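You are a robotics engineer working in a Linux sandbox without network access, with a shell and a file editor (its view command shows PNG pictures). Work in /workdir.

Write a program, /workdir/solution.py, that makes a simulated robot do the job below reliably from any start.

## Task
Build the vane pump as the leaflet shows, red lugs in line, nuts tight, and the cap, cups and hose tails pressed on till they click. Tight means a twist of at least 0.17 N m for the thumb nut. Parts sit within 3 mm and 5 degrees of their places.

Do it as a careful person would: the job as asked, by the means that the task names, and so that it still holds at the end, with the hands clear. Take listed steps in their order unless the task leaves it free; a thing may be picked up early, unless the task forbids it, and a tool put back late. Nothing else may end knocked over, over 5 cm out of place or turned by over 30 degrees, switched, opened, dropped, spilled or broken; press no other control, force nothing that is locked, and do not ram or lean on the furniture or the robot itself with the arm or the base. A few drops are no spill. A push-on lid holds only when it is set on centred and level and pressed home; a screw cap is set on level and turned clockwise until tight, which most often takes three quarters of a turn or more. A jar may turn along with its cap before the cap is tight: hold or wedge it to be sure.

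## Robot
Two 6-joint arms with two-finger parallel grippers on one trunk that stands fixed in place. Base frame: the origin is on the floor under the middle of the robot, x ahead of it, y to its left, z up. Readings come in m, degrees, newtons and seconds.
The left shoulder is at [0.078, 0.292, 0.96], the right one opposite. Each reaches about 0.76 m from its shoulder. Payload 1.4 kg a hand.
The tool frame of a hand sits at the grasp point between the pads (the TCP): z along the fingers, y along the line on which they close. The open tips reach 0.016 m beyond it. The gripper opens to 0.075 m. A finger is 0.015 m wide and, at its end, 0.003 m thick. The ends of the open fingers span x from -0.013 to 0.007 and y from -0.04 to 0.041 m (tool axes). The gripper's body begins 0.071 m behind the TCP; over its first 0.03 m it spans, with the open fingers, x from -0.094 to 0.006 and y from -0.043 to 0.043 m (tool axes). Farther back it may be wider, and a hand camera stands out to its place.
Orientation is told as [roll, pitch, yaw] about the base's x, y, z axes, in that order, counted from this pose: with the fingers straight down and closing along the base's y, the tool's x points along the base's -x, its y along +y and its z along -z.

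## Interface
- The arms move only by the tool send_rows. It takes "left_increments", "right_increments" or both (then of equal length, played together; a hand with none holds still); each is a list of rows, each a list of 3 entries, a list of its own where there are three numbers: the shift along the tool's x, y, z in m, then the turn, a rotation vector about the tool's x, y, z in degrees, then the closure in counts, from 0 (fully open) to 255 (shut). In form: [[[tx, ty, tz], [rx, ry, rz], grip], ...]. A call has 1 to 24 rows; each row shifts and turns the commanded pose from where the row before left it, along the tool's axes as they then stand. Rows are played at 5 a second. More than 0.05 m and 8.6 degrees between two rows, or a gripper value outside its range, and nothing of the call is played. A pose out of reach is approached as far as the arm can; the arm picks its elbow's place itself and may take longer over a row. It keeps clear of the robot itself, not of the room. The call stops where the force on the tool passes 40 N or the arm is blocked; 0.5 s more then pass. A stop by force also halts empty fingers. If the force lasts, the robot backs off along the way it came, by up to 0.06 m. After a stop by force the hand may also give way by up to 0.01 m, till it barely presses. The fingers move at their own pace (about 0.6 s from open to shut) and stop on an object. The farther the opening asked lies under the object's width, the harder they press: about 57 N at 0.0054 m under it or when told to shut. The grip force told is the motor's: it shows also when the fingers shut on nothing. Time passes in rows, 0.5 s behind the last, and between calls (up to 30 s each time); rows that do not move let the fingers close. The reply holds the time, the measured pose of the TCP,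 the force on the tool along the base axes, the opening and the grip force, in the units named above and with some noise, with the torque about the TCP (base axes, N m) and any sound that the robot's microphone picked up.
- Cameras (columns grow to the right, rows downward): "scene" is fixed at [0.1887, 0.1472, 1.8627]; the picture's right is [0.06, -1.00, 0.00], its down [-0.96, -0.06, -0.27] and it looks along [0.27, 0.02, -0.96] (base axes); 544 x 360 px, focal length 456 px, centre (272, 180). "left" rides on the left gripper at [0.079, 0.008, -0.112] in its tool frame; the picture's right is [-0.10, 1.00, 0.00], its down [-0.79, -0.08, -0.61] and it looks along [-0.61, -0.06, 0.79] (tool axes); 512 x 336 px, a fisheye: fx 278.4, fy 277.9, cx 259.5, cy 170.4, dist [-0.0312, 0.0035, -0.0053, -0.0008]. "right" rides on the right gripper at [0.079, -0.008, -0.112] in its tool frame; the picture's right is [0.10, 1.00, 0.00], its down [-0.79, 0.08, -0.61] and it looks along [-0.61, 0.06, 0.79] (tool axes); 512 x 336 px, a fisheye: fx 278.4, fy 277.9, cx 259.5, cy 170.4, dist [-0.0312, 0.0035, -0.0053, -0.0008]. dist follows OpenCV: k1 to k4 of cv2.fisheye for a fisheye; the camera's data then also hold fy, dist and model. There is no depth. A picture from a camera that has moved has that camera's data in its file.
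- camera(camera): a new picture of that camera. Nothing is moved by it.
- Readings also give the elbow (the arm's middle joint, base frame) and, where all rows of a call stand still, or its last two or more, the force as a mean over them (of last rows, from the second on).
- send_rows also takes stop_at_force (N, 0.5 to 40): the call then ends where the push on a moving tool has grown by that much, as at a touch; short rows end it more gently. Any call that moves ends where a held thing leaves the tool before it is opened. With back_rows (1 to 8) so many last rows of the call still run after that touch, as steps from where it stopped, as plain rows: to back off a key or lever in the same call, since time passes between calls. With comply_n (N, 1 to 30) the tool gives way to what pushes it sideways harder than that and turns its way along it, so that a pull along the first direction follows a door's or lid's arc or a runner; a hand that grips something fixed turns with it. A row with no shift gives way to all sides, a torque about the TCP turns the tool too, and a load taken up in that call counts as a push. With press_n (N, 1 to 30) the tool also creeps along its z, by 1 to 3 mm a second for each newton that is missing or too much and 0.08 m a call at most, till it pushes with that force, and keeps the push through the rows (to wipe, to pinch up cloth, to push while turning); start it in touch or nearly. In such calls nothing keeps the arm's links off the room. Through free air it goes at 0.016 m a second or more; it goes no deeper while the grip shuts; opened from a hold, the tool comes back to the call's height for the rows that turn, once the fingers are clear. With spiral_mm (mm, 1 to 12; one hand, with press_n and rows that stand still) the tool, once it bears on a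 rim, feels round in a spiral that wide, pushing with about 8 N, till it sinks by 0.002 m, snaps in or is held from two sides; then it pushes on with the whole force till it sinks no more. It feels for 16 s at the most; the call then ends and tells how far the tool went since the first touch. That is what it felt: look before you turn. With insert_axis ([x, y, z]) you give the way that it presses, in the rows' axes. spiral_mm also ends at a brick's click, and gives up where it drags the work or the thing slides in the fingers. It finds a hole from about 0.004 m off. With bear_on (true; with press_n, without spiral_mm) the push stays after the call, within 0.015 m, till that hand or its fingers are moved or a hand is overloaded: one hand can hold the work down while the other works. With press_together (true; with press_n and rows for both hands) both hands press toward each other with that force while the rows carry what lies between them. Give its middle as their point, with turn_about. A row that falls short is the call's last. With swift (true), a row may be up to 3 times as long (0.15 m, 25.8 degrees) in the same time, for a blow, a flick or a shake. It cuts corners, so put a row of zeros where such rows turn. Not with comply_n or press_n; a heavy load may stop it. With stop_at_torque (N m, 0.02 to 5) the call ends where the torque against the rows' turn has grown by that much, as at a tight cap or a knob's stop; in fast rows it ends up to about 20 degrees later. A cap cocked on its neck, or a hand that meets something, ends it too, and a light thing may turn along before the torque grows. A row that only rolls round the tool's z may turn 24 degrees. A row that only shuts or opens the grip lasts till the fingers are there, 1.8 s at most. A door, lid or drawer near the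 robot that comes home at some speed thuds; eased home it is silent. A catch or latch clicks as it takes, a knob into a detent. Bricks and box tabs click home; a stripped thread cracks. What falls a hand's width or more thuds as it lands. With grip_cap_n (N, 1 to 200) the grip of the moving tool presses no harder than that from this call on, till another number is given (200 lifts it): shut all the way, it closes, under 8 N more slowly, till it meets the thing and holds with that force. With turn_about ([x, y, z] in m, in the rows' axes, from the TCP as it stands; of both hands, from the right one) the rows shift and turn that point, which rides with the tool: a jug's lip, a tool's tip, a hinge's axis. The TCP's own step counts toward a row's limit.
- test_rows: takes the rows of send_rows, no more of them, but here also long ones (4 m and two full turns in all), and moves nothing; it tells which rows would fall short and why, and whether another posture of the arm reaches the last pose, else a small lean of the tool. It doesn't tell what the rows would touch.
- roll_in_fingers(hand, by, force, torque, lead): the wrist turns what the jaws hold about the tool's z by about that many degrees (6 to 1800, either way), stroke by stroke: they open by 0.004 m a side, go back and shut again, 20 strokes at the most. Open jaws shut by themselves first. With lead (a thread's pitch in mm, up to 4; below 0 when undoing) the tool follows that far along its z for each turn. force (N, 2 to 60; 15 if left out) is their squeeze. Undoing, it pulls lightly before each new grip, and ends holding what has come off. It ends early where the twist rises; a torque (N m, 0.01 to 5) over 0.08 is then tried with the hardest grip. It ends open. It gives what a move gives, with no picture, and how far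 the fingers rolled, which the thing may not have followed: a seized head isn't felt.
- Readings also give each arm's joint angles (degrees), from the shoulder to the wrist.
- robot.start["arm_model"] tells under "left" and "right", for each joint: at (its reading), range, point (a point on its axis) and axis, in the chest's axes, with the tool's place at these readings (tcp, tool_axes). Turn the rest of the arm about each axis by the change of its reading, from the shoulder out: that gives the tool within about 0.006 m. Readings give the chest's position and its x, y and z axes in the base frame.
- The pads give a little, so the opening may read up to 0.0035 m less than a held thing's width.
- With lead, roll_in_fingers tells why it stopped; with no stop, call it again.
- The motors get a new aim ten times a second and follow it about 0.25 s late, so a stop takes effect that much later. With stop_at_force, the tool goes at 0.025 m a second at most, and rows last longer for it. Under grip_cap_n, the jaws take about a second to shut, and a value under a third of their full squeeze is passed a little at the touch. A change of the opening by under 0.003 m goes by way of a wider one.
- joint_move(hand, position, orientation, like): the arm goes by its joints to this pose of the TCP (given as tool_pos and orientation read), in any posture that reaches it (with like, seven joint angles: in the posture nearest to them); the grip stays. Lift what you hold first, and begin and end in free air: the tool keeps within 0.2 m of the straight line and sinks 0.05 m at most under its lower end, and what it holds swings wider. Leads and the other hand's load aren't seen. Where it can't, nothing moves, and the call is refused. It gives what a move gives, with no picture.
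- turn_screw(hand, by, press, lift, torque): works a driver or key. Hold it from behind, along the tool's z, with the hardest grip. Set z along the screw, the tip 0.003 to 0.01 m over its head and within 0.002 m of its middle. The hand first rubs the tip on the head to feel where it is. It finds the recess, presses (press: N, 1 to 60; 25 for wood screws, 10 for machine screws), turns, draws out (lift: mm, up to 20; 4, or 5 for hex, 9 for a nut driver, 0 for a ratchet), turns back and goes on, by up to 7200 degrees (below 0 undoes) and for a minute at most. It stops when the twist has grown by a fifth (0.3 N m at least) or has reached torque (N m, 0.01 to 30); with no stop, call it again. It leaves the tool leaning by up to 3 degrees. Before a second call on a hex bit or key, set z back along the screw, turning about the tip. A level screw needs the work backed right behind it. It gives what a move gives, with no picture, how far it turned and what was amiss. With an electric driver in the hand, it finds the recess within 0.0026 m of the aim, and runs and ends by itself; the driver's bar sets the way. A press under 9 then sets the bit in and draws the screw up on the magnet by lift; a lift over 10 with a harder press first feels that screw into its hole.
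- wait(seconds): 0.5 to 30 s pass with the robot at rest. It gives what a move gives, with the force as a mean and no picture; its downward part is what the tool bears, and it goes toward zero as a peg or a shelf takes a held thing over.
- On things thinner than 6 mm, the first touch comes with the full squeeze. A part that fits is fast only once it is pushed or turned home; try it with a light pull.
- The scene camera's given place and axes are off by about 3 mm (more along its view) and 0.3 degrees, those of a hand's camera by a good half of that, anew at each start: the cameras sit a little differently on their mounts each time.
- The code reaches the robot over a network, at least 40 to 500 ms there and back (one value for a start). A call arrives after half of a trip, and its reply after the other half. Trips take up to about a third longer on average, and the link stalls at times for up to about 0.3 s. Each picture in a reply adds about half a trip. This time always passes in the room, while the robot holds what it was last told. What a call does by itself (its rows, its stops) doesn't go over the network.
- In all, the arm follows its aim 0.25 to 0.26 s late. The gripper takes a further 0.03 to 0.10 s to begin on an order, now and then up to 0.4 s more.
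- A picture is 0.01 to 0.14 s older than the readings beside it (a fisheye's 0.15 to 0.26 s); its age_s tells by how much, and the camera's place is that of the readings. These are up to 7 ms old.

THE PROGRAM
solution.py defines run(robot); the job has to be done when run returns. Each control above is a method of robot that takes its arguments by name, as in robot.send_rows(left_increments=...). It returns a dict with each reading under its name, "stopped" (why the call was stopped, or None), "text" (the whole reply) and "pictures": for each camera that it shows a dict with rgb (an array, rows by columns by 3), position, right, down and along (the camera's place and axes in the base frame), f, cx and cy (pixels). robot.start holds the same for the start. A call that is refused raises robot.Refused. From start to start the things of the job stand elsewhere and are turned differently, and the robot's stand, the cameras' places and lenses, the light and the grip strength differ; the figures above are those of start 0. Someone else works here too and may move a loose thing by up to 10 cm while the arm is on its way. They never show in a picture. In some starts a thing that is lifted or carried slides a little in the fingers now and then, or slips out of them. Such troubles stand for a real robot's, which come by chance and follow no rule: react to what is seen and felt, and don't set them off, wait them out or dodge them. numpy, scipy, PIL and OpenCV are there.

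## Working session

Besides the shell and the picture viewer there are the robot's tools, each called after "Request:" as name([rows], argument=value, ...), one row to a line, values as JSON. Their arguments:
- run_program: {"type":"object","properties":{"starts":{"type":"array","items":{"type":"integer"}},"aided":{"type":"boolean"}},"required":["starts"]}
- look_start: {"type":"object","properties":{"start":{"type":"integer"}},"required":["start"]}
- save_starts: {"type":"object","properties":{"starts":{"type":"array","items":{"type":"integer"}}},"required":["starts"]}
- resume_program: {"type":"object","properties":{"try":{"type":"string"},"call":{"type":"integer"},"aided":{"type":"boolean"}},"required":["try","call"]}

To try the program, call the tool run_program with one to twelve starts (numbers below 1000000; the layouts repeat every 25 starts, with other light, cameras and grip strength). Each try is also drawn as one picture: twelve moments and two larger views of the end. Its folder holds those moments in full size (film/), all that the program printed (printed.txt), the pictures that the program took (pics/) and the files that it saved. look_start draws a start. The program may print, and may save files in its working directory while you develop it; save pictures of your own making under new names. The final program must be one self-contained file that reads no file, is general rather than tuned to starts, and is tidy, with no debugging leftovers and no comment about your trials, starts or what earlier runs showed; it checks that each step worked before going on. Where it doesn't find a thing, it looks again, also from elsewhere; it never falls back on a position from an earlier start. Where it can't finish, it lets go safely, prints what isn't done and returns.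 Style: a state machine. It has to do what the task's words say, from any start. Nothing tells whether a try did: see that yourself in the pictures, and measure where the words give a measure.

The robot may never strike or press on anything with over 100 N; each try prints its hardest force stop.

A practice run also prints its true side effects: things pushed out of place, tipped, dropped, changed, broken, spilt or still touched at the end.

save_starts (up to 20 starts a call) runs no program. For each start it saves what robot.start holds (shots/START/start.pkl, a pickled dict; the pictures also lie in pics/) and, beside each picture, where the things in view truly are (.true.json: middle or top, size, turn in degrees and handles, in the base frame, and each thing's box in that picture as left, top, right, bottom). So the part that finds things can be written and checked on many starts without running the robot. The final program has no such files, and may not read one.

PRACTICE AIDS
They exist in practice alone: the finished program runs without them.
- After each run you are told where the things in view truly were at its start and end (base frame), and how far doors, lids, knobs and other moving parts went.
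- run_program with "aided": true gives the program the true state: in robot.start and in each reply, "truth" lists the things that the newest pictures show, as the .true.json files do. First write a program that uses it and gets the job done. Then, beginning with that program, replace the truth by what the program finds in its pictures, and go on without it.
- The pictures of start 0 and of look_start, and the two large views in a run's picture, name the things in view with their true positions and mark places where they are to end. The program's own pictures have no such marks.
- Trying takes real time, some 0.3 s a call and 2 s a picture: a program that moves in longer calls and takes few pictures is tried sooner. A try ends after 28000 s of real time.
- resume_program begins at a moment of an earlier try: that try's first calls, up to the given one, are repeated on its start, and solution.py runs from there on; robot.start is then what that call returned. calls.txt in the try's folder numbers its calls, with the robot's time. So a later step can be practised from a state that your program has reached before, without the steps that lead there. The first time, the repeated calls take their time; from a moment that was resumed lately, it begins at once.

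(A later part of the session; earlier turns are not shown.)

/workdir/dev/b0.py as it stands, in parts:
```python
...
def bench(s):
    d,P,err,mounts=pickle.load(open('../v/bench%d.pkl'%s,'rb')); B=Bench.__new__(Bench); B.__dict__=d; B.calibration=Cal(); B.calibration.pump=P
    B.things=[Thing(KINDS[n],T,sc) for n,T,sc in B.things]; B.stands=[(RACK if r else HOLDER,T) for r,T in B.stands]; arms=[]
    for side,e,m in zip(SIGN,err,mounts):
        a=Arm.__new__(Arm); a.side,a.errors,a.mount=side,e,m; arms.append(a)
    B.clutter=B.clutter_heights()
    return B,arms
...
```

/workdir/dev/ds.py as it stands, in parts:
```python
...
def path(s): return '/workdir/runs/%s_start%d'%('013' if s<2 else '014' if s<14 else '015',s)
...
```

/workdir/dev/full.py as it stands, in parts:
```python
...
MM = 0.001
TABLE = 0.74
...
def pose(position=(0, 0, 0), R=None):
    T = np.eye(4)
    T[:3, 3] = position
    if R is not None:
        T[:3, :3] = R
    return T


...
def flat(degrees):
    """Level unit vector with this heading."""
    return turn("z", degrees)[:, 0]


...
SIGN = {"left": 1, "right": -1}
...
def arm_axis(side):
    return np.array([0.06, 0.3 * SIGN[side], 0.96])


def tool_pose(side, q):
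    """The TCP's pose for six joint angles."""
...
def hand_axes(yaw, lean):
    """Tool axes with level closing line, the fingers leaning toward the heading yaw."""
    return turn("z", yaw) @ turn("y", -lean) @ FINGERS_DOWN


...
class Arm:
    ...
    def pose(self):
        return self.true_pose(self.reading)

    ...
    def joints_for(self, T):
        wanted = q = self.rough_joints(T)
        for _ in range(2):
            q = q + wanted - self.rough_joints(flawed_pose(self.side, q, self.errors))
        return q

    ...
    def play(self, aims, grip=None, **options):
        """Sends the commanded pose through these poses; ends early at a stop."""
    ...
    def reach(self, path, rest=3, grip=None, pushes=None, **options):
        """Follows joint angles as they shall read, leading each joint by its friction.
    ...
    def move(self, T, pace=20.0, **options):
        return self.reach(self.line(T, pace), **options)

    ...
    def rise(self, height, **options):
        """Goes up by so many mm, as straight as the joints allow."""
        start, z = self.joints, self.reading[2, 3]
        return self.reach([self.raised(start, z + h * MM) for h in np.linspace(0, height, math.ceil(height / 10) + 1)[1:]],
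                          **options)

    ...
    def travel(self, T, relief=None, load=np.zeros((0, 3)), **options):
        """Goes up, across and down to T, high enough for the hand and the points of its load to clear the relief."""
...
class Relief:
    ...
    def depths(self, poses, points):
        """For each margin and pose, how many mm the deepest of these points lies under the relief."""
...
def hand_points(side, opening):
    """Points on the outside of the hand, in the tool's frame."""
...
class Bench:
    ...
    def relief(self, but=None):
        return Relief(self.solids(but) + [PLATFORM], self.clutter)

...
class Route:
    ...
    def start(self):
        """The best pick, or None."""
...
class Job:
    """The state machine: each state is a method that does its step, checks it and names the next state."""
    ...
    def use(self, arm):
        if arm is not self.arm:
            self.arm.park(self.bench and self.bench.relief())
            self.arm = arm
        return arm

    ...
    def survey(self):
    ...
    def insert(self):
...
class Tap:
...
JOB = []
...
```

```bash
cd /workdir && grep -v "^# \|shot\|heights\|settle" runs/041_start3/log.txt | cut -c1-170 | awk '/^## 9/{p=1} p' | awk '/stroke/{n++; if (n%5!=1) next} {print}' | sed -n 1,175p; grep "^# " runs/041_start3/log.txt | awk '{if (p) {d[p]+=$4-t; c[p]+=$6-k}; p=$2; t=$4; k=$6} END {for (s in d) print s, d[s], c[s]}'
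```

```text
## 9 thumb nut right [0.3 0.  0.2 0. ] [-16.  22. 128.  10.  90.  -3.] at [ 378.9 -393.4  768.1] rest 0
   hover 0.80 0.87/95 [-0.   3.4  2.1 -3.1] miss [-0.4 -0.6  0.4]
   at 0.80/96 [-0.  -0.2  0.2  2. ]
   closed 20.7 33.2 [ 0.3 -1.4 -2.7]
   held ['0.82/63', '0.78/63', '0.21/65', '0.23/69'] [-0.  -0.6  0.   0.4  0.3 -0.5]
   goal lift 3.7 True [0.4 0.4]
   held ['0.77/63', '0.71/64', '0.11/67', '0.09/71'] [ 0.1  0.7 -0.  -0.  -0.1 -0.2]
   pump 0.72/352 [ 0.  -0.1 -0.2 -1.6  0.  -0.4]
   way ['0.2@0', '0.5@-45', '0.6@45'] [ 29.  46.  62.  53.  85. -16.]
   try (0, 0) [ 4.5 -1.  -1.7] [-4.1  0.4 -3.9] [-2.2  0.3 -4.9  0.5 -0.1  0. ]
   started [ -2.3   0.9  -4.7   0.  -59.5   0.1]
   pull [-0.8 -0.1  1.2] [-4.3 -4.5 -5.4]
   spanner 1.2 lean 20 100..-40
   stroke 100..-40 [ 0.  -1.  -0.4] [ 1.4 -0.9 -0.1] [ 0.8  0.5 -0.8] lag 0.2 tq 0.05 (0.03) [-4.3 -2.3  0.3] w 20.7 29 turned 0
   stroke 100..-40 [ 2.8 -3.4  1.4] [ 1.8 -3.   1.3] [-0.4  1.2  0.7] lag 0.1 tq 0.07 (0.05) [-4.2 -2.2  0.5] w 21.1 30 turned 700
   stroke 100..-40 [ 5.9 -2.3  2. ] [ 2.5 -4.4  1.1] [-0.6  1.   0.7] lag 0.7 tq 0.08 (0.06) [-3.7 -2.8  0.6] w 21.1 29 turned 1400
   !! ['time: 663.9', "right joints allow a turn about the tool's z of: [50.0, -190.0]", 'stopped in row 19 (right hand): the held thing left the tool; the commanded pose
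   stroke 100..-40 [ 6.1 -2.3  3.2] [ 2.9 -3.6  3.1] [16.6 -9.7  3.3] lag 2.2 tq 0.06 (0.02) [2.  2.  0.9] w 0.0 39 turned 2100
   !! ['time: 674.8', "right joints allow a turn about the tool's z of: [110.0, -130.0]", 'stopped in row 12 (right hand): the held thing left the tool; the commanded pos
   stroke 45..15 [-4.  -2.  -0.1] [-1.9 -3.8 -0. ] [-1.3 -0.2 -0.2] lag 1.9 tq 0.28 (0.28) [-2.1 -1.   0.1] w 20.7 45 turned 2580
   pump 0.80/390 [ 0.  -0.5  0.  -1.9  1.   0.2]
   check h 0.3 score 0.59 fast True TRUTH [-0.8 -0.7  0.8] foot 90 tilt 0 yaw 178.0
## 10 thumb nut right [0.3 0.  0.3 0. ] [12. 42. 97. 31. 90. -4.] at [ 451.6 -214.7  750.8] rest 0
   hover 0.70 0.77/99 [ 0.   1.1  1.  -2.5] miss [-5.3 -2.9  2.4]
   at 0.82/105 [-0.   0.3  0.9  1.3]
   closed 20.7 33.6 [ 0.2 -0.9 -1.4]
   held ['0.80/57', '0.76/58', '0.13/59', '0.18/62'] [-0.1  0.6  0.   0.1  0.3 -0. ]
   goal lift 1.0 True [0.4 0.4]
   held ['0.75/56', '0.71/58', '0.25/64', '0.25/63'] [ 0.   0.3 -0.  -0.1  0.1  0. ]
   pump 0.68/451 [ 0.1  0.1 -0.4 -0.2 -0.3  0. ]
   way ['0.3@0', '0.6@-45', '0.7@45'] [ 38.  47.  59.  68.  81. -53.]
   try (0, 0) [11.8 -0.4 -7.8] [ 6.3 -0.5 -8.8] [ 6.3 -0.5 -8.8  6.  -0.  -0.2]
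   started [ 10.4  -1.5 -11.3  -1.1 -59.6   0.1]
   pull [-2.7 -1.9 12.1] [ 0.9  0.6 -1. ]
   try (-2, 0) [12.7 -1.6 -8.2] [ 6.5 -1.2 -9.1] [  7.5  -2.4 -11.6  -1.8   0.2  -0.1]
   try (0, 2.5) [ 9.9  2.5 -7.2] [ 5.   1.8 -9. ] [ 5.   1.8 -9.   6.   0.3  0.1]
   started [  9.6   1.6 -11.5  -1.  -59.9   0.2]
   pull [-2.2 -1.8 11.8] [ 1.3  0.  -1.6]
   try (0, -2.5) [11.8 -3.9 -8.5] [ 6.3 -3.9 -9. ] [ 6.3 -3.9 -9.   5.7  0.2 -0.4]
   goal lift 1.0 True [0.4 0.4]
   held ['0.78/56', '0.73/57', '0.17/63', '0.20/64'] [ 0.   0.3 -0.   0.   0.1  0. ]
   pump 0.69/456 [ 0.   0.  -0.6  0.6 -1.5 -0. ]
   way ['0.3@0', '0.6@-45', '0.7@45'] [ 38.  47.  60.  67.  81. -53.]
   try (0, 0) [ 6.5  1.3 -2.4] [-8.1  2.6 -3.3] [  1.    5.5 -11.9  -0.6   0.3   1.1]
   started [  1.6   7.5 -11.7  -0.1 -59.2   0.1]
   pull [-3.5 -3.5 13. ] [ 1.9  1.3 -0.4]
   try (-2, 0) [10.9  3.6 -9.2] [-6.4  4.7 -9. ] [  1.5   5.9 -11.5  -0.7   0.2   0.9]
   started [  1.4   8.  -11.6   0.2 -59.5   0.3]
   pull [-3.2 -2.7 11.6] [ 1.6  2.1 -0.4]
   try (0, 2.5) [ 8.5  6.9 -9.8] [-9.3  6.1 -9.3] [  1.6   7.6 -11.7  -0.6   0.2   0.9]
   try (0, -2.5) [ 5.7 -2.1 -2.6] [-1.1 -2.1 -5. ] [ 0.9 -2.7 -6.6  0.   0.3  0.2]
   started [ -1.2  -2.7  -6.5   0.1 -59.5  -0.2]
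   pull [-0.1 -0.1  0.9] [-3.6 -2.3 -6. ]
   spanner 1.2 lean 15 90..-50
   stroke 90..-50 [-2.   1.8 -0.8] [-0.4  2.5 -1. ] [-0.7  1.2 -1.3] lag 0.3 tq 0.07 (0.05) [-2.8 -3.3 -0.3] w 20.7 29 turned 560
   stroke 90..-50 [-2.3  5.7 -0.9] [-0.1  5.8 -0.5] [ 1.4 -0.8 -0.8] lag -0.1 tq 0.02 (0.02) [-2.1 -3.5  2. ] w 21.1 29 turned 1260
   stroke 90..-50 [-3.2  7.8 -0.2] [-0.9  8.5 -0.3] [ 2.  -1.7 -0.5] lag -0.3 tq 0.05 (0.05) [-1.4 -4.   0. ] w 20.7 29 turned 1960
   !! ['time: 1000.8', "right joints allow a turn about the tool's z of: [80.0, -150.0]", 'stopped in row 13 (right hand): the held thing left the tool; the commanded pos
   !! ['time: 1010.3', "right joints allow a turn about the tool's z of: [90.0, -150.0]", 'stopped in row 13 (right hand): the held thing left the tool; the commanded pos
   !! ['time: 1019.9', "right joints allow a turn about the tool's z of: [80.0, -150.0]", 'stopped in row 13 (right hand): the held thing left the tool; the commanded pos
   !! ['time: 1029.9', "right joints allow a turn about the tool's z of: [70.0, -160.0]", 'stopped in row 14 (right hand): the held thing left the tool; the commanded pos
   stroke 90..-50 [-1.   1.3  2.1] [-0.2  1.3  2.7] [-0.9  1.5  2.3] lag 1.9 tq 0.20 (0.19) [-2.5 -2.2  1.6] w 20.7 29 turned 2660
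   pump 0.70/1033 [-0.  -0.4  0.  -1.2  1.1  0. ]
   check h -0.2 score 0.56 fast True TRUTH [-0.6 -0.7  0.8] foot 90 tilt 0 yaw 0.0
## 11 thumb nut right [0.3 0.  0.2 0. ] [ 27.  22. 134.   5.  89.  -4.] at [ 341.7 -156.   751.6] rest 0
   hover 0.80 0.86/106 [ 0.   3.8  2.6 -2.6] miss [-4.6 -0.2  3.3]
   at 0.85/113 [-0.  -0.9 -0.   1.9]
   closed 20.7 34.7 [-3.3  1.5 -0.3]
   held ['0.83/62', '0.81/62', '0.11/67', '0.10/72'] [-0.1  0.7  0.   0.5  0.4 -0.1]
   goal lift 0.0 True [0.3 0.3]
   held ['0.81/62', '0.77/63', '0.21/68', '0.20/77'] [-0.1  0.   0.   0.1  0.1 -0. ]
   pump 0.64/718 [ 0.1 -0.2  0.1 -1.3  0.9  0.2]
   way ['0.3@0', '0.5@-45', '0.8@45'] [ 28.  29.  91.  44.  79. -31.]
   try (0, 0) [10.8 -0.6 -7. ] [ 5.9 -0.9 -8.8] [ 5.9 -0.9 -8.8  5.4  0.3  0.1]
   started [  9.5  -4.8 -11.   -1.1 -59.6   0.4]
   pull [-10.3  -3.1  14.7] [ 0.9  0.  -1.3]
   try (-2, 0) [13.8 -1.4 -8.7] [ 5.7 -1.8 -6.9] [  7.4  -2.4 -11.   -2.    0.3  -0.1]
   try (0, 2.5) [ 5.9 -0.7 -2.1] [-3.   0.7 -3.3] [-1.8  0.5 -5.1  0.1  0.2 -0.2]
   started [ -2.4   0.4  -5.3   0.1 -59.7  -0. ]
   pull [-0.4  0.3  1.2] [-2.5 -2.7 -7.3]
   spanner 1.1 lean 10 100..-40
   stroke 100..-40 [-2.4  2.9 -0.3] [-0.4  3.4 -0.2] [ 2.7 -1.9 -0.8] lag -0.1 tq 0.03 (0.03) [-0.8 -0.9 -0.2] w 21.1 29 turned 420
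   stroke 100..-40 [-1.5  3.4 -0.4] [-0.2  3.9 -0.1] [ 3.2 -1.5 -0.7] lag 0.0 tq 0.03 (0.03) [ 1.4 -1.5  1.2] w 20.7 29 turned 1120
   stroke 100..-40 [ 1.7  6.  -0.7] [-0.1  5.5 -0.7] [ 4.3 -2.6 -1.1] lag -0.1 tq 0.05 (0.06) [-1.4 -3.  -0.8] w 21.1 28 turned 1820
   !! ['time: 1304.9', "right joints allow a turn about the tool's z of: [120.0, -110.0]", 'stopped in row 12 (right hand): the held thing left the tool; the commanded po
   pump 0.72/1076 [-0.1 -0.4  0.  -1.3  1.4  0.3]
   check h -0.3 score 0.51 fast True TRUTH [-0.6 -0.8  0.8] foot 90 tilt 0 yaw 22.0
## 12 ball bearing right [1.7 0.  1.7 0. ] [ 54.  37. 111.  13.  88.  -7.] at [293.4  24.9 743.5] rest 0
   hover 0.46 0.76/203 [0.  0.2 1.1 0.4] miss [-2.5  3.3  3.9]
   at 0.68/205 [ 0.   0.4 -0.8  1.3]
   closed 28.5 33.6 [-1.8  5.4  1.6]
   held ['0.66/152', '0.51/154', '0.24/178', '0.22/184'] [ 0.2 -2.4 -0.  -0.4  0.2 -0.3]
   goal lift 9.2 True [1.5 1.5]
   held ['0.72/152', '0.72/153', '0.31/176', '0.31/183'] [ 0.   0.4 -0.  -0.1  0.1  0.3]
   pump 0.62/840 [-0.1 -0.2 -0.1 -0.6  0.3 -0.4]
   way ['0.7@0', '1.1@45', '1.1@-45'] [32. 37. 77. 48. 90.  1.]
   try (0, 0) [ 4.9 -0.8  0.4] [-0.8 -0.4 -4. ] [ 0.2 -0.5 -4.4 -0.2  0.  -0. ]
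   release h 9.2
   pump 0.62/805 [ 0.1 -0.2  0.1 -1.3  1.2  0.3]
   check h 4.0 score 0.52 fast None TRUTH [-0.8 -0.7  4.8] foot 97 tilt 0 yaw -3.0
## 13 bearing cap right [0.2 0.1 0.1 0. ] [ 31.  14. 140.  17.  87. -16.] at [ 272.  -178.6  755.7] rest 0
   hover 0.51 0.56/216 [-0.   2.3  0.3 -0.2] miss [-1.3  1.6  2.4]
   at 0.55/173 [-0.   1.   0.8 -0.2]
   closed 22.6 34.2 [-1.3  1.8  2.4]
   held ['0.75/141', '0.73/141', '0.52/145', '0.24/166'] [-0.2 -2.8  0.   0.2  0.2 -1.2]
   goal lift 0.0 True [0.3 0.3]
   held ['0.73/141', '0.67/142', '0.50/143', '0.25/165'] [ 0.1  0.5 -0.   0.1 -0.  -0.2]
   pump 0.68/902 [-0.1 -0.2  0.  -0.7  1.4 -0.2]
   way ['0.0@0', '0.4@45', '0.4@-45'] [32. 49. 51. 73. 92. 15.]
   try (0, 0) [ 4.1 -0.5 -1.7] [ -1.3   0.3 -10.7] [  0.4   0.  -11.5  -0.3   0.1   0.1]
   sink [ 0.2 -1.  -0.8  0.3  0.3  0.1] h 0.7 [-3.9 -2.4  3.2]
   press 8 [ 0.3 -1.  -1.4 -0.1  0.4  0.3] h 0.1 [2.7 1.3 9. ] False
   >> heard: snap
   press 12 [ 1.4 -0.6 -2.5 -0.4  0.   0.4] h -1.0 [ 3.8  2.  12.9] True
   release h 0.5
   pump 0.68/915 [-0.1 -0.1  0.1 -0.9  1.6 -0.4]
   check h -1.5 score 0.54 fast True 
## 14 felt filter left [0.7 0.1 0.6 0. ] [56. 44. 93. 21. 90. -3.] at [326.2 -75.2 752.1] rest 0
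   hover 0.76 0.86/119 [-0.   1.1 -0.2 -1.2] miss [-2.7 -2.   4.7]
   at 0.73/119 [ 0.  -0.6 -0.9  1. ]
   closed 20.7 30.8 [-1.   0.8  1. ]
   held ['0.82/66', '0.78/66', '0.20/72', '0.13/81'] [ 0.   1.2  0.  -1.3 -0.3  0.2]
   goal lift 0.0 True [0.6 0.6]
   held ['0.84/66', '0.83/66', '0.24/72', '0.17/79'] [ 0.1  0.4 -0.  -0.2 -0.   0.3]
   pump 0.61/1109 [ 0.1 -0.  -0.  -0.   0.4  0. ]
   way ['0.2@0', '0.5@-45', '0.6@45'] [35. 40. 81. 35. 93.  5.]
   try (0, 0) [ 8.   0.  -1.5] [ 6.7  0.  -1.3] [ 6.7  0.  -1.3  6.   0.1  0.1]
   try (-2, 0) [ 9.5 -0.3 -1.9] [ 7.9 -0.3 -1.5] [ 7.9 -0.3 -1.5  6.3  0.1 -0.1]
   try (0, 2.5) [ 6.6  4.5 -1.4] [ 5.4  2.8 -1.1] [ 5.4  2.8 -1.1  6.  -0.2  0. ]
   try (0, -2.5) [ 5.5 -1.3 -0.9] [ 4.2 -1.4 -0.8] [ 4.7 -0.7 -0.9 -1.1 -0.1  0.2]
   goal lift 0.0 True [0.7 0.7]
   held ['0.84/66', '0.81/66', '0.23/72', '0.18/79'] [-0.  -0.1  0.  -0.1  0.   0.2]
   pump 0.62/1114 [ 0.1 -0.  -0.2 -0.9 -1.1  0. ]
   way ['0.2@0', '0.5@-45', '0.6@45'] [35. 40. 82. 34. 93.  5.]
   try (0, 0) [ 5.3  2.  -0.9] [ 1.9  3.8 -0.8] [ 2.7  3.7 -1.1 -0.7  0.   0.1]
   try (-2, 0) [ 7.1  2.7 -1.3] [ 3.9  4.5 -1. ] [ 3.6  4.1 -1.3 -1.   0.1  0.3]
   try (0, 2.5) [ 4.6  4.7 -0.9] [ 1.8  6.2 -0.7] [ 2.7  6.  -1.3 -1.1  0.2 -0.1]
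   try (0, -2.5) [ 4.6 -0.7 -1.3] [-3.4  0.1 -3.6] [-1.6 -0.6 -9.  -0.2  0.  -0.3]
   sink [-0.4 -2.  -0.3 -0.5 -0.1 -0.4] h 1.2 [-2.4  2.2  3.6]
   release h 1.2
   pump 0.63/1021 [-0.1 -0.  -0.2 -0.4 -1.   0.7]
   check h 1.6 score 0.74 fast None TRUTH [-0.9 -0.7  2.5] foot 32 tilt 0 yaw -120.0
## 15 felt filter right [0.7 0.  0.6 0. ] [ 6. 56. 72. 33. 92.  4.] at [ 567.7 -252.3  752.1] rest 0
   hover 0.73 0.84/104 [ 0.  -0.4  0.2 -0.8] miss [-3.9  2.7 -0.9]
   at 0.74/96 [ 0.  -0.3 -1.4  0.5]
   closed 20.7 30.3 [0.4 3.2 0.3]
   held ['0.79/67', '0.21/76', '0.20/75', '0.13/82'] [-0.2  0.3  0.1 -1.8  0.3  0.3]
   goal lift 0.0 True [0.6 0.6]
   held ['0.81/67', '0.77/68', '0.24/75', '0.19/83'] [-0.   0.3  0.  -0.1 -0.   0. ]
   pump 0.63/1194 [-0.2 -0.1 -0.1 -0.9  1.1  1. ]
   way ['0.2@0', '0.5@45', '0.8@90'] [22. 33. 95. 32. 92.  5.]
   try (0, 0) [ 8.2 -2.  -1.9] [ 6.5 -1.3 -1.6] [ 6.5 -1.3 -1.6  6.1  0.1 -0.1]
   try (-2, 0) [10.2 -1.4 -2.6] [ 8.7 -1.4 -1.8] [ 8.7 -1.4 -1.8  6.1  0.1  0. ]
   try (0, 2.5) [ 6.8 -0.  -1.8] [ 5.4  0.1 -1.6] [ 5.4  0.1 -1.6  6.3  0.1 -0.1]
   try (0, -2.5) [ 6.7 -5.1 -1.9] [ 5.3 -3.9 -1.4] [ 5.3 -3.9 -1.4  6.9 -0.1 -0. ]
   goal lift 0.0 True [0.6 0.6]
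   held ['0.80/67', '0.75/67', '0.24/75', '0.18/80'] [ 0.   0.3 -0.   0.1 -0.  -0. ]
   pump 0.64/1208 [-0.1 -0.  -0.2 -0.5 -0.2  0.2]
   way ['0.2@0', '0.5@45', '0.8@90'] [22. 32. 97. 31. 92.  5.]
   try (0, 0) [ 4.9 -4.3 -1. ] [ 1.8 -6.  -0.6] [ 2.3 -5.6 -0.5 -0.6  0.2 -0.2]
   try (-2, 0) [ 5.6 -3.  -1.3] [ 3. -4. -1.] [ 3.1 -3.7 -0.9 -0.8 -0.1 -0. ]
   try (0, 2.5) [ 3.8 -1.1 -1.1] [-4.2 -1.9 -0.8] [-1.7 -1.1 -8.5 -0.1  0.1  0.2]
   sink [-2.2 -1.3  0.2 -0.3  0.2 -0. ] h 1.7 [ 2.8 -0.3  6.3]
   sink [-2.6 -0.9  0.5 -0.   0.3  0.4] h 2.0 [2.9 0.6 5.3]
   release h 2.0
   pump 0.65/1122 [-0.1 -0.1 -0.  -1.   1.7  0.9]
   check h 1.4 score 0.75 fast None TRUTH [-0.8 -0.7  2.5] foot 32 tilt 0 yaw 138.0
## 16 filter cup right [0.8 0.  0.7 0. ] [ 8. 45. 90. 25. 93.  6.] at [ 518.9 -238.9  756.1] rest 0
   hover 0.58 0.82/124 [-0.   0.3  1.3 -1.4] miss [-3.4  0.4 -1.7]
   at 0.65/163 [-0.  -0.4  0.5  1.9]
   closed 33.9 31.4 [-1.   1.4 -2.2]
   held ['0.90/91', '0.90/91', '0.69/93', '0.21/109'] [ 0.  -1.6 -0.   0.4  0.3 -0.9]
   goal lift 0.0 True [0.8 0.8]
   held ['0.83/91', '0.70/92', '0.35/87', '0.26/101'] [ 0.2 -0.1 -0.1 -0.1 -0.1  0.1]
   pump 0.58/400 [ 0.4 -0.   0.2 -0.9 -0.7 -0.1]
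SET_DOWN 7.3 6
RELEASE 73.2 51
GRASP 203.8 169
CHOOSE 0 0
CARRY 96.4 25
APPROACH 155.9 56
SCREW 733.2 312
CHECK 0 20
INSERT 345.3 192
SURVEY 69.5 41
PRESS 11.1 8
```

```bash
cd /workdir && cat solution.py; cat runs/043_start3/log.txt | tail -30 | cut -c1-200; cat dev/a1.py dev/shots.py dev/b2.py dev/b0.py dev/load.py
```

```text
import sys; sys.path.insert(0,'/workdir/dev')
from full import *
import full
def run(robot):
    out=sys.stdout; sys.stdout=open('log.txt','w',buffering=1)
    r=Tap(robot); J=Job(r); JOB.append(J)
    full.Bench=lambda C,p: type('B',(),dict(things=[],pump=C.pump,relief=lambda s:None))()
    J.survey(); a=J.use(J.arms[1]); P=J.bench.pump
    def tool(dy=0,dz=0,yaw=35): return pose(carry(P,np.array([POST_X,-WING,48+dz])*MM),hand_axes(yaw,20))@pose(-PAD+[0,dy*MM,0])
    def say(t): print(t,twist_between(a.aim,a.reading,a.aim[:3,3]),a.force,a.width)
    def sync(): a.note(r.joint_move(hand='right',position=a.aim[:3,3].tolist(),orientation=Rotation.from_matrix(a.aim[:3,:3]@FINGERS_DOWN).as_euler('xyz',degrees=True).tolist(),like=a.reply['right_joint angles']))
    a.travel(tool(0,30),rest=1,opening=24)
    for name in ('free','grip','grip+ease','grip nocap','grip+yaw'):
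        sync()
        for k in range(4):
            a.move(tool(4,0),10,rest=1); say(name+' down')
            if name!='free':
                a.open_to(0,grip_cap_n=200 if 'nocap' in name else 32)
                if k==0: say('   closed')
                if 'yaw' in name: a.reach([a.joints_for(tool(0,0,y)) for y in (27,19,11,3)],1,pushes=downward(1.))
                if 'ease' in name or 'yaw' in name: a.ease()
                a.open_to(24)
                if k==0: say('   opened')
            a.move(tool(0,30),10,rest=1)
    sys.stdout=out
pump [451.1 -54.2   0. ] 0 things
free down [ 0.2 -0.7 -0.1  2.7 -1.   6. ] [ 0.9 -0.6  0.9] 24.2
free down [ 0.4 -0.5  0.2  2.7 -0.9  5.4] [ 0.  -0.7  0.8] 24.2
free down [ 0.3 -0.8  0.   2.9 -0.2  6.4] [-0.1 -0.7  0.7] 24.2
free down [ 0.2 -0.6  0.3  2.8 -0.1  6. ] [-0.2 -0.7  0.7] 24.2
grip down [-0.1 -0.6 -0.   1.9 -1.   5.3] [-0.4 -0.5  1.3] 24.2
   closed [-0.2 -0.9 -0.2  3.7 -2.6  5.1] [-0.3 -0.9  1. ] 7.8
   opened [-0.1 -0.9 -0.2  3.3 -2.5  4.5] [-0.9 -0.8  0.5] 23.8
grip down [ 0.6 -0.5  0.2  2.1 -0.2  5.4] [ 0.5 -0.5  0.9] 23.8
grip down [ 0.1 -0.8  0.1  2.2 -1.8  5.8] [-0.9 -0.6  0.5] 23.8
grip down [-0.  -0.5 -0.1  2.5 -0.7  5.2] [ 0.2 -0.9  1.4] 23.8
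grip+ease down [ 0.1 -0.8  0.1  3.6 -0.9  5.9] [0.2 0.3 1.2] 23.8
   closed [-0.2 -0.9 -0.   3.8 -2.7  4.4] [-0.5 -1.3  0.7] 7.4
   opened [-0.1  0.1 -0.  -0.6 -0.9 -0.5] [-1.  -0.7 -0.3] 24.6
grip+ease down [-0.1 -0.3  0.1  2.4 -1.   5.5] [-0.7 -0.8  0.8] 24.6
grip+ease down [ 0.1 -0.7 -0.1  2.  -1.1  5.3] [ 0.8 -0.4  0.8] 24.6
grip+ease down [ 0.1 -0.9  0.3  3.2 -0.9  6.6] [-0.6 -0.1  1.4] 23.8
grip nocap down [ 0.1 -0.6  0.1  3.1 -0.5  5.3] [-0.1 -0.8  0.9] 23.8
   closed [-0.4 -1.  -0.1  4.6 -2.3  5.2] [ 1.4 -1.1  1.3] 7.4
   opened [-0.4 -0.8 -0.1  3.5 -2.6  4.5] [-1.2 -1.1  1. ] 24.6
grip nocap down [-0.1 -0.6 -0.1  3.  -1.1  5.7] [0.4 0.6 0.7] 24.6
grip nocap down [ 0.  -0.6 -0.2  3.  -2.1  5.9] [ 0.  -0.4  0.6] 24.6
grip nocap down [-0.  -0.4  0.1  3.  -1.4  5.5] [-0.5 -0.6  0.5] 24.6
grip+yaw down [ 0.4 -0.4  0.3  3.  -0.4  5.9] [0.7 0.3 0.8] 24.6
   closed [-0.  -0.8 -0.1  3.7 -1.7  4.7] [ 0.9 -0.4  1.4] 7.8
   opened [-0.1  0.1  0.1 -0.9 -0.5 -0.3] [-1.  -0.5 -0.2] 23.8
grip+yaw down [ 0.5 -0.7  0.3  2.4 -0.6  6.2] [ 1.  -0.6  0.8] 23.8
grip+yaw down [-0.1 -0.7  0.2  3.2 -1.4  4.9] [ 0.1 -0.1  2. ] 23.8
grip+yaw down [-0.1 -0.3 -0.3  2.7 -0.3  5.2] [ 0.5 -0.5  1.3] 23.8
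from shots import *
import collections
E=collections.defaultdict(list)
for d in shots(sys.argv[1],'over'):
    k=d['seat'].kind; L,P=d['poses']; est=carry(inverse(P)@L,k.middle); TP=true_pump(d)
    c=[t for t in d['truth'] if t['name']==k.name]
    if not c: continue
    t=min(c,key=lambda t:math.dist(t['centre'],carry(TP,est))); e=(est-carry(inverse(TP),t['centre']))/MM
    f=unit(np.cross(d['p'].tool[:3,1],UP)); e=np.r_[e@f,e@np.cross(UP,f),e[2]]
    if np.linalg.norm(e)<15: E[k.name].append(np.r_[e,t['tilt']])
for k,v in E.items():
    v=np.array(v); print(k,len(v),'mean',v.mean(0),'sd',v.std(0),'|',' '.join(str(x[:3]) for x in v[:9]))
import load; from sol import *
import pickle,glob,sys,re
np.set_printoptions(linewidth=220,suppress=True,precision=1)
def shot(f):
    d=pickle.load(open(f,'rb')); p=Picture.__new__(Picture); D=d['pic']; p.rgb=cv2.imdecode(D.pop('png'),1); fr=D.pop('free'); p.__dict__.update(D)
    p.free=np.unpackbits(fr)[:p.size[0]*p.size[1]].reshape(p.size)>0; d['p']=p; d['seat']=SEATS[min(d['fitted'],19)]; d['f']=f
    return d
def shots(pattern,tag=None):
    for f in sorted(glob.glob('/workdir/runs/'+pattern+'/s*.pkl')):
        d=shot(f)
        if tag is None or d['tag']==tag: yield d
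def true_pump(d):
    P=d['pump']; return pose([round(P[0,3]/.05)*.05+.0003,round((P[1,3]+.005)/.05)*.05-.005,TABLE+.0007])
def pump_shape(n):
    sh=base_shape()
    for s in SEATS[:n]: sh.add(s.kind.shape,s.place)
    return sh
from b0 import *
import sys
def short(k): return k.name.split()[-1 if 'tail' not in k.name else 0][:3]
for s in eval(sys.argv[1]):
    B,arms=bench(s); out=[]; t0=time.time()
    for seat in SEATS:
        for n in range(4):
            R=Route(arms,B,seat); st=R.start()
            if st is None:
                t=[t for t in B.things if t.kind is seat.kind][0]; out.append('%s:NONE(%d,%d;seat %.1f)'%(short(seat.kind),*(t.middle[:2]*1e3),R.direct.min())); B.things.remove(t); break
            t,a,tool,w=st.thing,st.arm,st.tool,st.width; note=R.note; B.things.remove(t); R.relief=B.relief(); lean=math.degrees(math.atan2(-tool[2,0],-tool[2,2]))
            d=R.destination(a,inverse(t.pose)@tool,w)
            if d is None: out.append('%s:NODEST'%short(seat.kind)); break
            if note[0]>6.5 or not d[2] or n: out.append('%s%s%d[%.1f+%.1f]%s'%(short(seat.kind),a.side[0].upper(),lean,note[1],R.note[1],'' if d[2] else '>'))
            if d[2] and seat.hold=='thread':
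                S=Spanner(a,R.relief,d.pose[:3,3]); out.append('(%d:%d)'%(S.lean,S.first-S.last))
            if d[2]: break
            B.things.append(Thing(t.kind,d[0]))
        B.fitted.append(seat)
    print(s,'%.0fs'%(time.time()-t0),' '.join(out),flush=True)
from ds import *
KINDS={s.kind.name:s.kind for s in SEATS}
class Cal: pass
def bench(s):
    d,P,err,mounts=pickle.load(open('../v/bench%d.pkl'%s,'rb')); B=Bench.__new__(Bench); B.__dict__=d; B.calibration=Cal(); B.calibration.pump=P
    B.things=[Thing(KINDS[n],T,sc) for n,T,sc in B.things]; B.stands=[(RACK if r else HOLDER,T) for r,T in B.stands]; arms=[]
    for side,e,m in zip(SIGN,err,mounts):
        a=Arm.__new__(Arm); a.side,a.errors,a.mount=side,e,m; arms.append(a)
    B.clutter=B.clutter_heights()
    return B,arms
if __name__=='__main__':
    ims=[]
    for s in range(25):
        B,arms=bench(s); im=cv2.applyColorMap(np.uint8(np.sqrt(B.relief().layers[0][100:950:3,100:1600:3]/255)*255),cv2.COLORMAP_TURBO)[...,::-1].copy()
        for p in B.spots(NUT): cv2.circle(im,(int((p[1]+.7)*1000/3),int((p[0]-.1)*1000/3)),3,(255,255,255),-1)
        ims.append(im[::-1,::-1].copy())
    mont(ims,'/workdir/v/a.png',5,0.8,list(range(25)))
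import glob,sys,types
def load(upto="89"):
    m=types.ModuleType('sol'); sys.modules['sol']=m
    for f in sorted(glob.glob('/workdir/src/*.py')):
        if f.split('/')[-1][:2]<=upto: exec(compile(open(f).read(),f,'exec'),m.__dict__)
    return m
load()
```

```bash
cd /workdir && cat > solution.py <<'EOF'
import sys; sys.path.insert(0,'/workdir/dev')
from full import *
import full
def run(robot):
    out=sys.stdout; sys.stdout=open('log.txt','w',buffering=1)
    r=Tap(robot); J=Job(r); JOB.append(J)
    J.survey(); rel=J.bench.relief(); best=[]
    for a in J.arms:
        for h in range(-30,60,3):
            for rr in (0.64,0.67):
                p=arm_axis(a.side)+flat(h*SIGN[a.side])*rr; T=pose([p[0],p[1],TABLE+0.045],hand_axes(h*SIGN[a.side],65))
                d=rel.depths(T[None],hand_points(a.side,0))[-1,0]; best.append((round(d),abs(h),a.side,h,rr))
    best.sort(); print(best[:5]); _,_,side,h,rr=best[0]; a=J.use(J.arms[side=='right']); h*=SIGN[side]
    p=arm_axis(side)+flat(h)*rr
    for lean in (48,56,64,72):
        cam=112*math.cos(math.radians(lean))-79*math.sin(math.radians(lean)); z0=max(-cam+34,26)
        def T(z): return pose([p[0],p[1],TABLE+z*MM],hand_axes(h,lean))
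        a.travel(T(z0+10),rel,rest=2,opening=0); a.move(T(z0),rest=2)
        for z in np.arange(z0,0,-3):
            a.reach([a.joints_for(T(z))],1); P=a.pose; L=math.degrees(math.atan2(-P[2,0],-P[2,2]))
            print(lean,'cmd %.0f'%z,'z %.1f lean %.1f cam %.1f'%((P[2,3]-TABLE)/MM,L,((P@a.mount)[2,3]-TABLE)/MM),a.force,a.torque*100)
            if a.force[2]>9 or (P[2,3]-TABLE)/MM>z+9: break
        if lean==64:
            pic=r.camera(camera='scene')
        a.rise(40)
    q=a.joints_for(pose([p[0],p[1],TABLE+0.09],hand_axes(h,55))); a.reach([q])
    for e in (30,26,24,22,20,18):
        qq=q.copy(); qq[2]=e; qq[1]=q[1]+(q[2]-e)/2; qq[3]=q[3]+(q[2]-e)/2
        a.play([tool_pose(side,qq)]*4); print(e,a.joints,a.reply[side+'_joint angles'],math.dist(a.pose[:2,3],arm_axis(side)[:2])/MM,(a.pose[2,3]-TABLE)/MM)
    print(robot.start['arm_model'][side])
    sys.stdout=out
EOF
```

```text
(no output)
```

Request:
run_program(starts=[3])

```text
start 3: the program ran to its end; ended at 181 s after 104 calls; force stops 0; side effects: none; picture: runs/044_start3/film.png
truly, at the start (base frame, m): slotted rotor middle [0.571, -0.071, 0.755], turned -118.0 degrees; cylinder ring middle [0.461, 0.159, 0.755], turned -113.0 degrees; end plate middle [0.485, 0.337, 0.75], turned -75.0 degrees; carbon vane middle [0.319, 0.227, 0.763], turned -18.0 degrees; carbon vane middle [0.309, 0.196, 0.763], turned -18.0 degrees; carbon vane middle [0.299, 0.166, 0.763], turned -18.0 degrees; carbon vane middle [0.289, 0.136, 0.763], turned -18.0 degrees; dowel pin middle [0.431, -0.425, 0.754], turned -153.0 degrees; dowel pin middle [0.362, -0.064, 0.754], turned 48.0 degrees; ball bearing middle [0.292, 0.025, 0.744], turned 28.0 degrees; felt filter middle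 [0.325, -0.076, 0.753], turned -150.0 degrees; felt filter middle [0.567, -0.254, 0.753], turned 122.0 degrees; thumb nut middle [0.341, -0.156, 0.752], turned 29.0 degrees; thumb nut middle [0.378, -0.393, 0.769], turned 154.0 degrees; thumb nut middle [0.45, -0.216, 0.752], turned -42.0 degrees; blue hose tail middle [0.529, -0.354, 0.761], turned -152.0 degrees
truly, at the end (base frame, m): slotted rotor middle [0.571, -0.071, 0.755], turned -118.0 degrees; cylinder ring middle [0.461, 0.159, 0.755], turned -113.0 degrees; end plate middle [0.485, 0.337, 0.75], turned -75.0 degrees; carbon vane middle [0.319, 0.227, 0.763], turned -18.0 degrees; carbon vane middle [0.309, 0.196, 0.763], turned -18.0 degrees; carbon vane middle [0.299, 0.166, 0.763], turned -18.0 degrees; carbon vane middle [0.289, 0.136, 0.763], turned -18.0 degrees; dowel pin middle [0.431, -0.425, 0.754], turned -153.0 degrees; dowel pin middle [0.362, -0.064, 0.754], turned 48.0 degrees; ball bearing middle [0.292, 0.025, 0.744], turned 28.0 degrees; felt filter middle [0.325, -0.076, 0.753], turned -150.0 degrees; felt filter middle [0.567, -0.254, 0.753], turned 122.0 degrees; thumb nut middle [0.341, -0.156, 0.752], turned 29.0 degrees; thumb nut middle [0.378, -0.393, 0.769], turned 154.0 degrees; thumb nut middle [0.45, -0.216, 0.752], turned -42.0 degrees; blue hose tail middle [0.529, -0.354, 0.761], turned -152.0 degrees
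```

```bash
cd /workdir; grep -v "^# \|shot" runs/044_start3/log.txt | cut -c1-900
```

```text
pump [451.1 -53.5   0.1] 20 things
[(0, 0, 'left', 0, 0.64), (0, 0, 'left', 0, 0.67), (0, 0, 'right', 0, 0.64), (0, 0, 'right', 0, 0.67), (0, 3, 'left', 3, 0.64)]
48 cmd 26 z 27.3 lean 48.0 cam 45.2 [-1.   0.3  0.6] [-2.  5.  0.]
48 cmd 23 z 23.8 lean 47.8 cam 42.1 [-1.4  0.1  1.1] [-1.  2. -2.]
48 cmd 20 z 22.0 lean 48.0 cam 39.8 [-0.8  0.2  1.4] [1. 5. 0.]
48 cmd 17 z 16.4 lean 47.6 cam 35.2 [-2.  -0.3  0.9] [-4.  0.  5.]
48 cmd 14 z 14.7 lean 47.7 cam 33.2 [-2.   0.7  0.9] [-2.  5.  3.]
48 cmd 11 z 16.3 lean 48.4 cam 33.3 [-0.5  0.8  1.4] [ 4.  5. -2.]
48 cmd 8 z 14.3 lean 48.4 cam 31.2 [-5.2  0.6  3.5] [1. 4. 3.]
48 cmd 5 z 14.3 lean 48.8 cam 30.3 [-3.6  0.8  2.8] [-4.  5. -2.]
56 cmd 37 z 38.4 lean 56.1 cam 37.2 [-2.8  0.   1.3] [ 0.  2. -1.]
56 cmd 34 z 37.4 lean 56.4 cam 35.5 [-1.2 -0.2  1.9] [ 2. -2. -2.]
56 cmd 31 z 33.8 lean 56.2 cam 32.4 [-1.1 -0.3  1.4] [ 0.  4. -1.]
56 cmd 28 z 30.8 lean 56.2 cam 29.4 [-1.5 -1.   1.8] [-1.  3.  1.]
56 cmd 25 z 25.2 lean 55.9 cam 24.5 [-2.2 -0.9  2.1] [0. 4. 3.]
56 cmd 22 z 23.5 lean 56.1 cam 22.3 [-3.1  0.2  1.7] [1. 6. 3.]
56 cmd 19 z 19.4 lean 55.9 cam 18.7 [-3.7 -0.1  2.2] [0. 4. 1.]
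56 cmd 16 z 16.9 lean 56.0 cam 15.9 [-4.8 -0.6  2. ] [ 0.  0. -2.]
56 cmd 13 z 15.7 lean 56.3 cam 14.1 [-3.  -0.2  1.5] [-3. 17.  1.]
56 cmd 10 z 15.7 lean 56.2 cam 14.2 [-4.1 -0.7  4.1] [ 2. 34.  1.]
56 cmd 7 z 15.4 lean 56.3 cam 13.8 [-6.5 -0.5  6.2] [-3. 59. -3.]
56 cmd 4 z 15.3 lean 56.2 cam 13.9 [-6.7 -0.5  6.6] [-1. 89.  6.]
64 cmd 56 z 55.0 lean 63.8 cam 35.9 [-1.2  0.7  1. ] [ 2.  3. -1.]
64 cmd 53 z 50.9 lean 63.5 cam 32.6 [-3.2 -0.1  1.7] [ 0.  3. -4.]
64 cmd 50 z 50.7 lean 63.9 cam 31.4 [-3.3  0.1  1.5] [-5.  0.  0.]
64 cmd 47 z 46.9 lean 63.8 cam 27.9 [-2.9 -0.3  1. ] [-3.  5. -3.]
64 cmd 44 z 43.7 lean 63.7 cam 24.9 [-3.2  0.5  0.8] [1. 3. 1.]
64 cmd 41 z 42.4 lean 64.1 cam 22.7 [-2.2 -0.1  2.3] [-3.  6. -2.]
64 cmd 38 z 37.6 lean 63.7 cam 18.8 [ 0.  -0.7  0. ] [ 2. -2.  0.]
64 cmd 35 z 36.6 lean 63.9 cam 17.3 [-1.6  0.4  2.3] [ 3. 42. 10.]
64 cmd 32 z 36.4 lean 63.9 cam 17.1 [-4.8  0.1  4.8] [-2. 64. -3.]
64 cmd 29 z 36.4 lean 63.9 cam 17.1 [-4.5 -0.5  3.6] [-1. 44.  7.]
64 cmd 26 z 35.8 lean 63.9 cam 16.5 [-8.6 -0.8  8.2] [ -7. 120.   0.]
72 cmd 75 z 72.9 lean 71.6 cam 35.9 [-1.9  0.6  0.7] [0. 4. 0.]
72 cmd 72 z 73.0 lean 72.0 cam 35.0 [-2.2  0.6  2.7] [-1.  2.  0.]
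72 cmd 69 z 69.7 lean 72.1 cam 31.5 [-1.7  0.6  1.4] [ 0.  4. -2.]
72 cmd 66 z 65.9 lean 72.0 cam 27.9 [-1.2  0.4  1.2] [4. 1. 2.]
72 cmd 63 z 63.7 lean 71.9 cam 26.0 [-3.4  0.2  2. ] [-2.  3.  1.]
72 cmd 60 z 60.1 lean 71.7 cam 22.9 [-3.3  0.6  0.9] [1. 2. 0.]
72 cmd 57 z 58.1 lean 71.9 cam 20.4 [-2.1 -1.1  1.7] [-1. 14.  2.]
72 cmd 54 z 59.1 lean 72.4 cam 20.2 [-3.6 -0.7  3.1] [ 1. 49.  4.]
72 cmd 51 z 59.9 lean 72.8 cam 20.2 [-2.5  0.6  2.9] [ 0. 24. -1.]
30 [ 0.4 75.3 30.8 16.3 91.9  1.2] [0.4, 75.5, 0.0, 30.5, 16.5, 91.9, 1.2] 705.0876064244201 98.67927215744953
26 [ 0.4 78.5 25.  19.1 91.9  1.2] [0.4, 78.6, 0.0, 24.8, 19.2, 91.9, 1.2] 707.879907341836 95.82367028383565
24 [ 0.4 79.4 23.  20.1 91.9  1.2] [0.3, 79.8, 0.0, 22.3, 20.4, 91.9, 1.2] 708.953931306487 96.25534977370286
22 [ 0.4 79.4 23.  19.8 91.9  1.2] [0.4, 80.5, 0.0, 20.7, 21.1, 91.9, 1.2] 709.8111302046636 97.49142436144298
20 [ 0.4 79.4 23.  19.8 91.9  1.2] [0.4, 80.5, 0.0, 20.6, 21.1, 91.9, 1.2] 709.8122516683176 97.48095700547276
18 [ 0.4 79.5 23.  19.7 91.8  1.2] [0.4, 82.8, 0.0, 16.3, 23.2, 91.9, 1.2] 709.8940489482031 96.77268782464654
{'at': [45.32, 19.92, 0.0, 74.54, 85.19, 90.31, 45.14], 'range': [[-148.0, 173.0], [-88.0, 118.0], [0.0, 0.0], [2.0, 175.0], [-88.0, 88.0], [2.0, 178.0], [-118.0, 118.0]], 'point': [[0.06, 0.3, -0.0409], [0.074, 0.2858, 0.0], [0.074, 0.2858, 0.0], [0.1373, 0.2218, 0.2482], [0.3123, 0.0448, 0.289], [0.3404, 0.0164, 0.2152], [0.3129, 0.0445, 0.1797]], 'axis': [[0.0, 0.0, -1.0], [0.711, 0.7031, 0.0], [0.0, 0.0, 0.0], [0.711, 0.7031, 0.0], [0.711, 0.7031, 0.0], [0.7031, -0.711, 0.0062], [-0.0082, 0.0006, 1.0]], 'slides': [False, False, False, False, False, False, False], 'tcp': [0.27, 0.0446, 0.0483], 'tool_axes': [[-1.0, 0.0031, -0.0082], [0.0031, 1.0, -0.0005], [0.0082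, -0.0006, -1.0]]}
```

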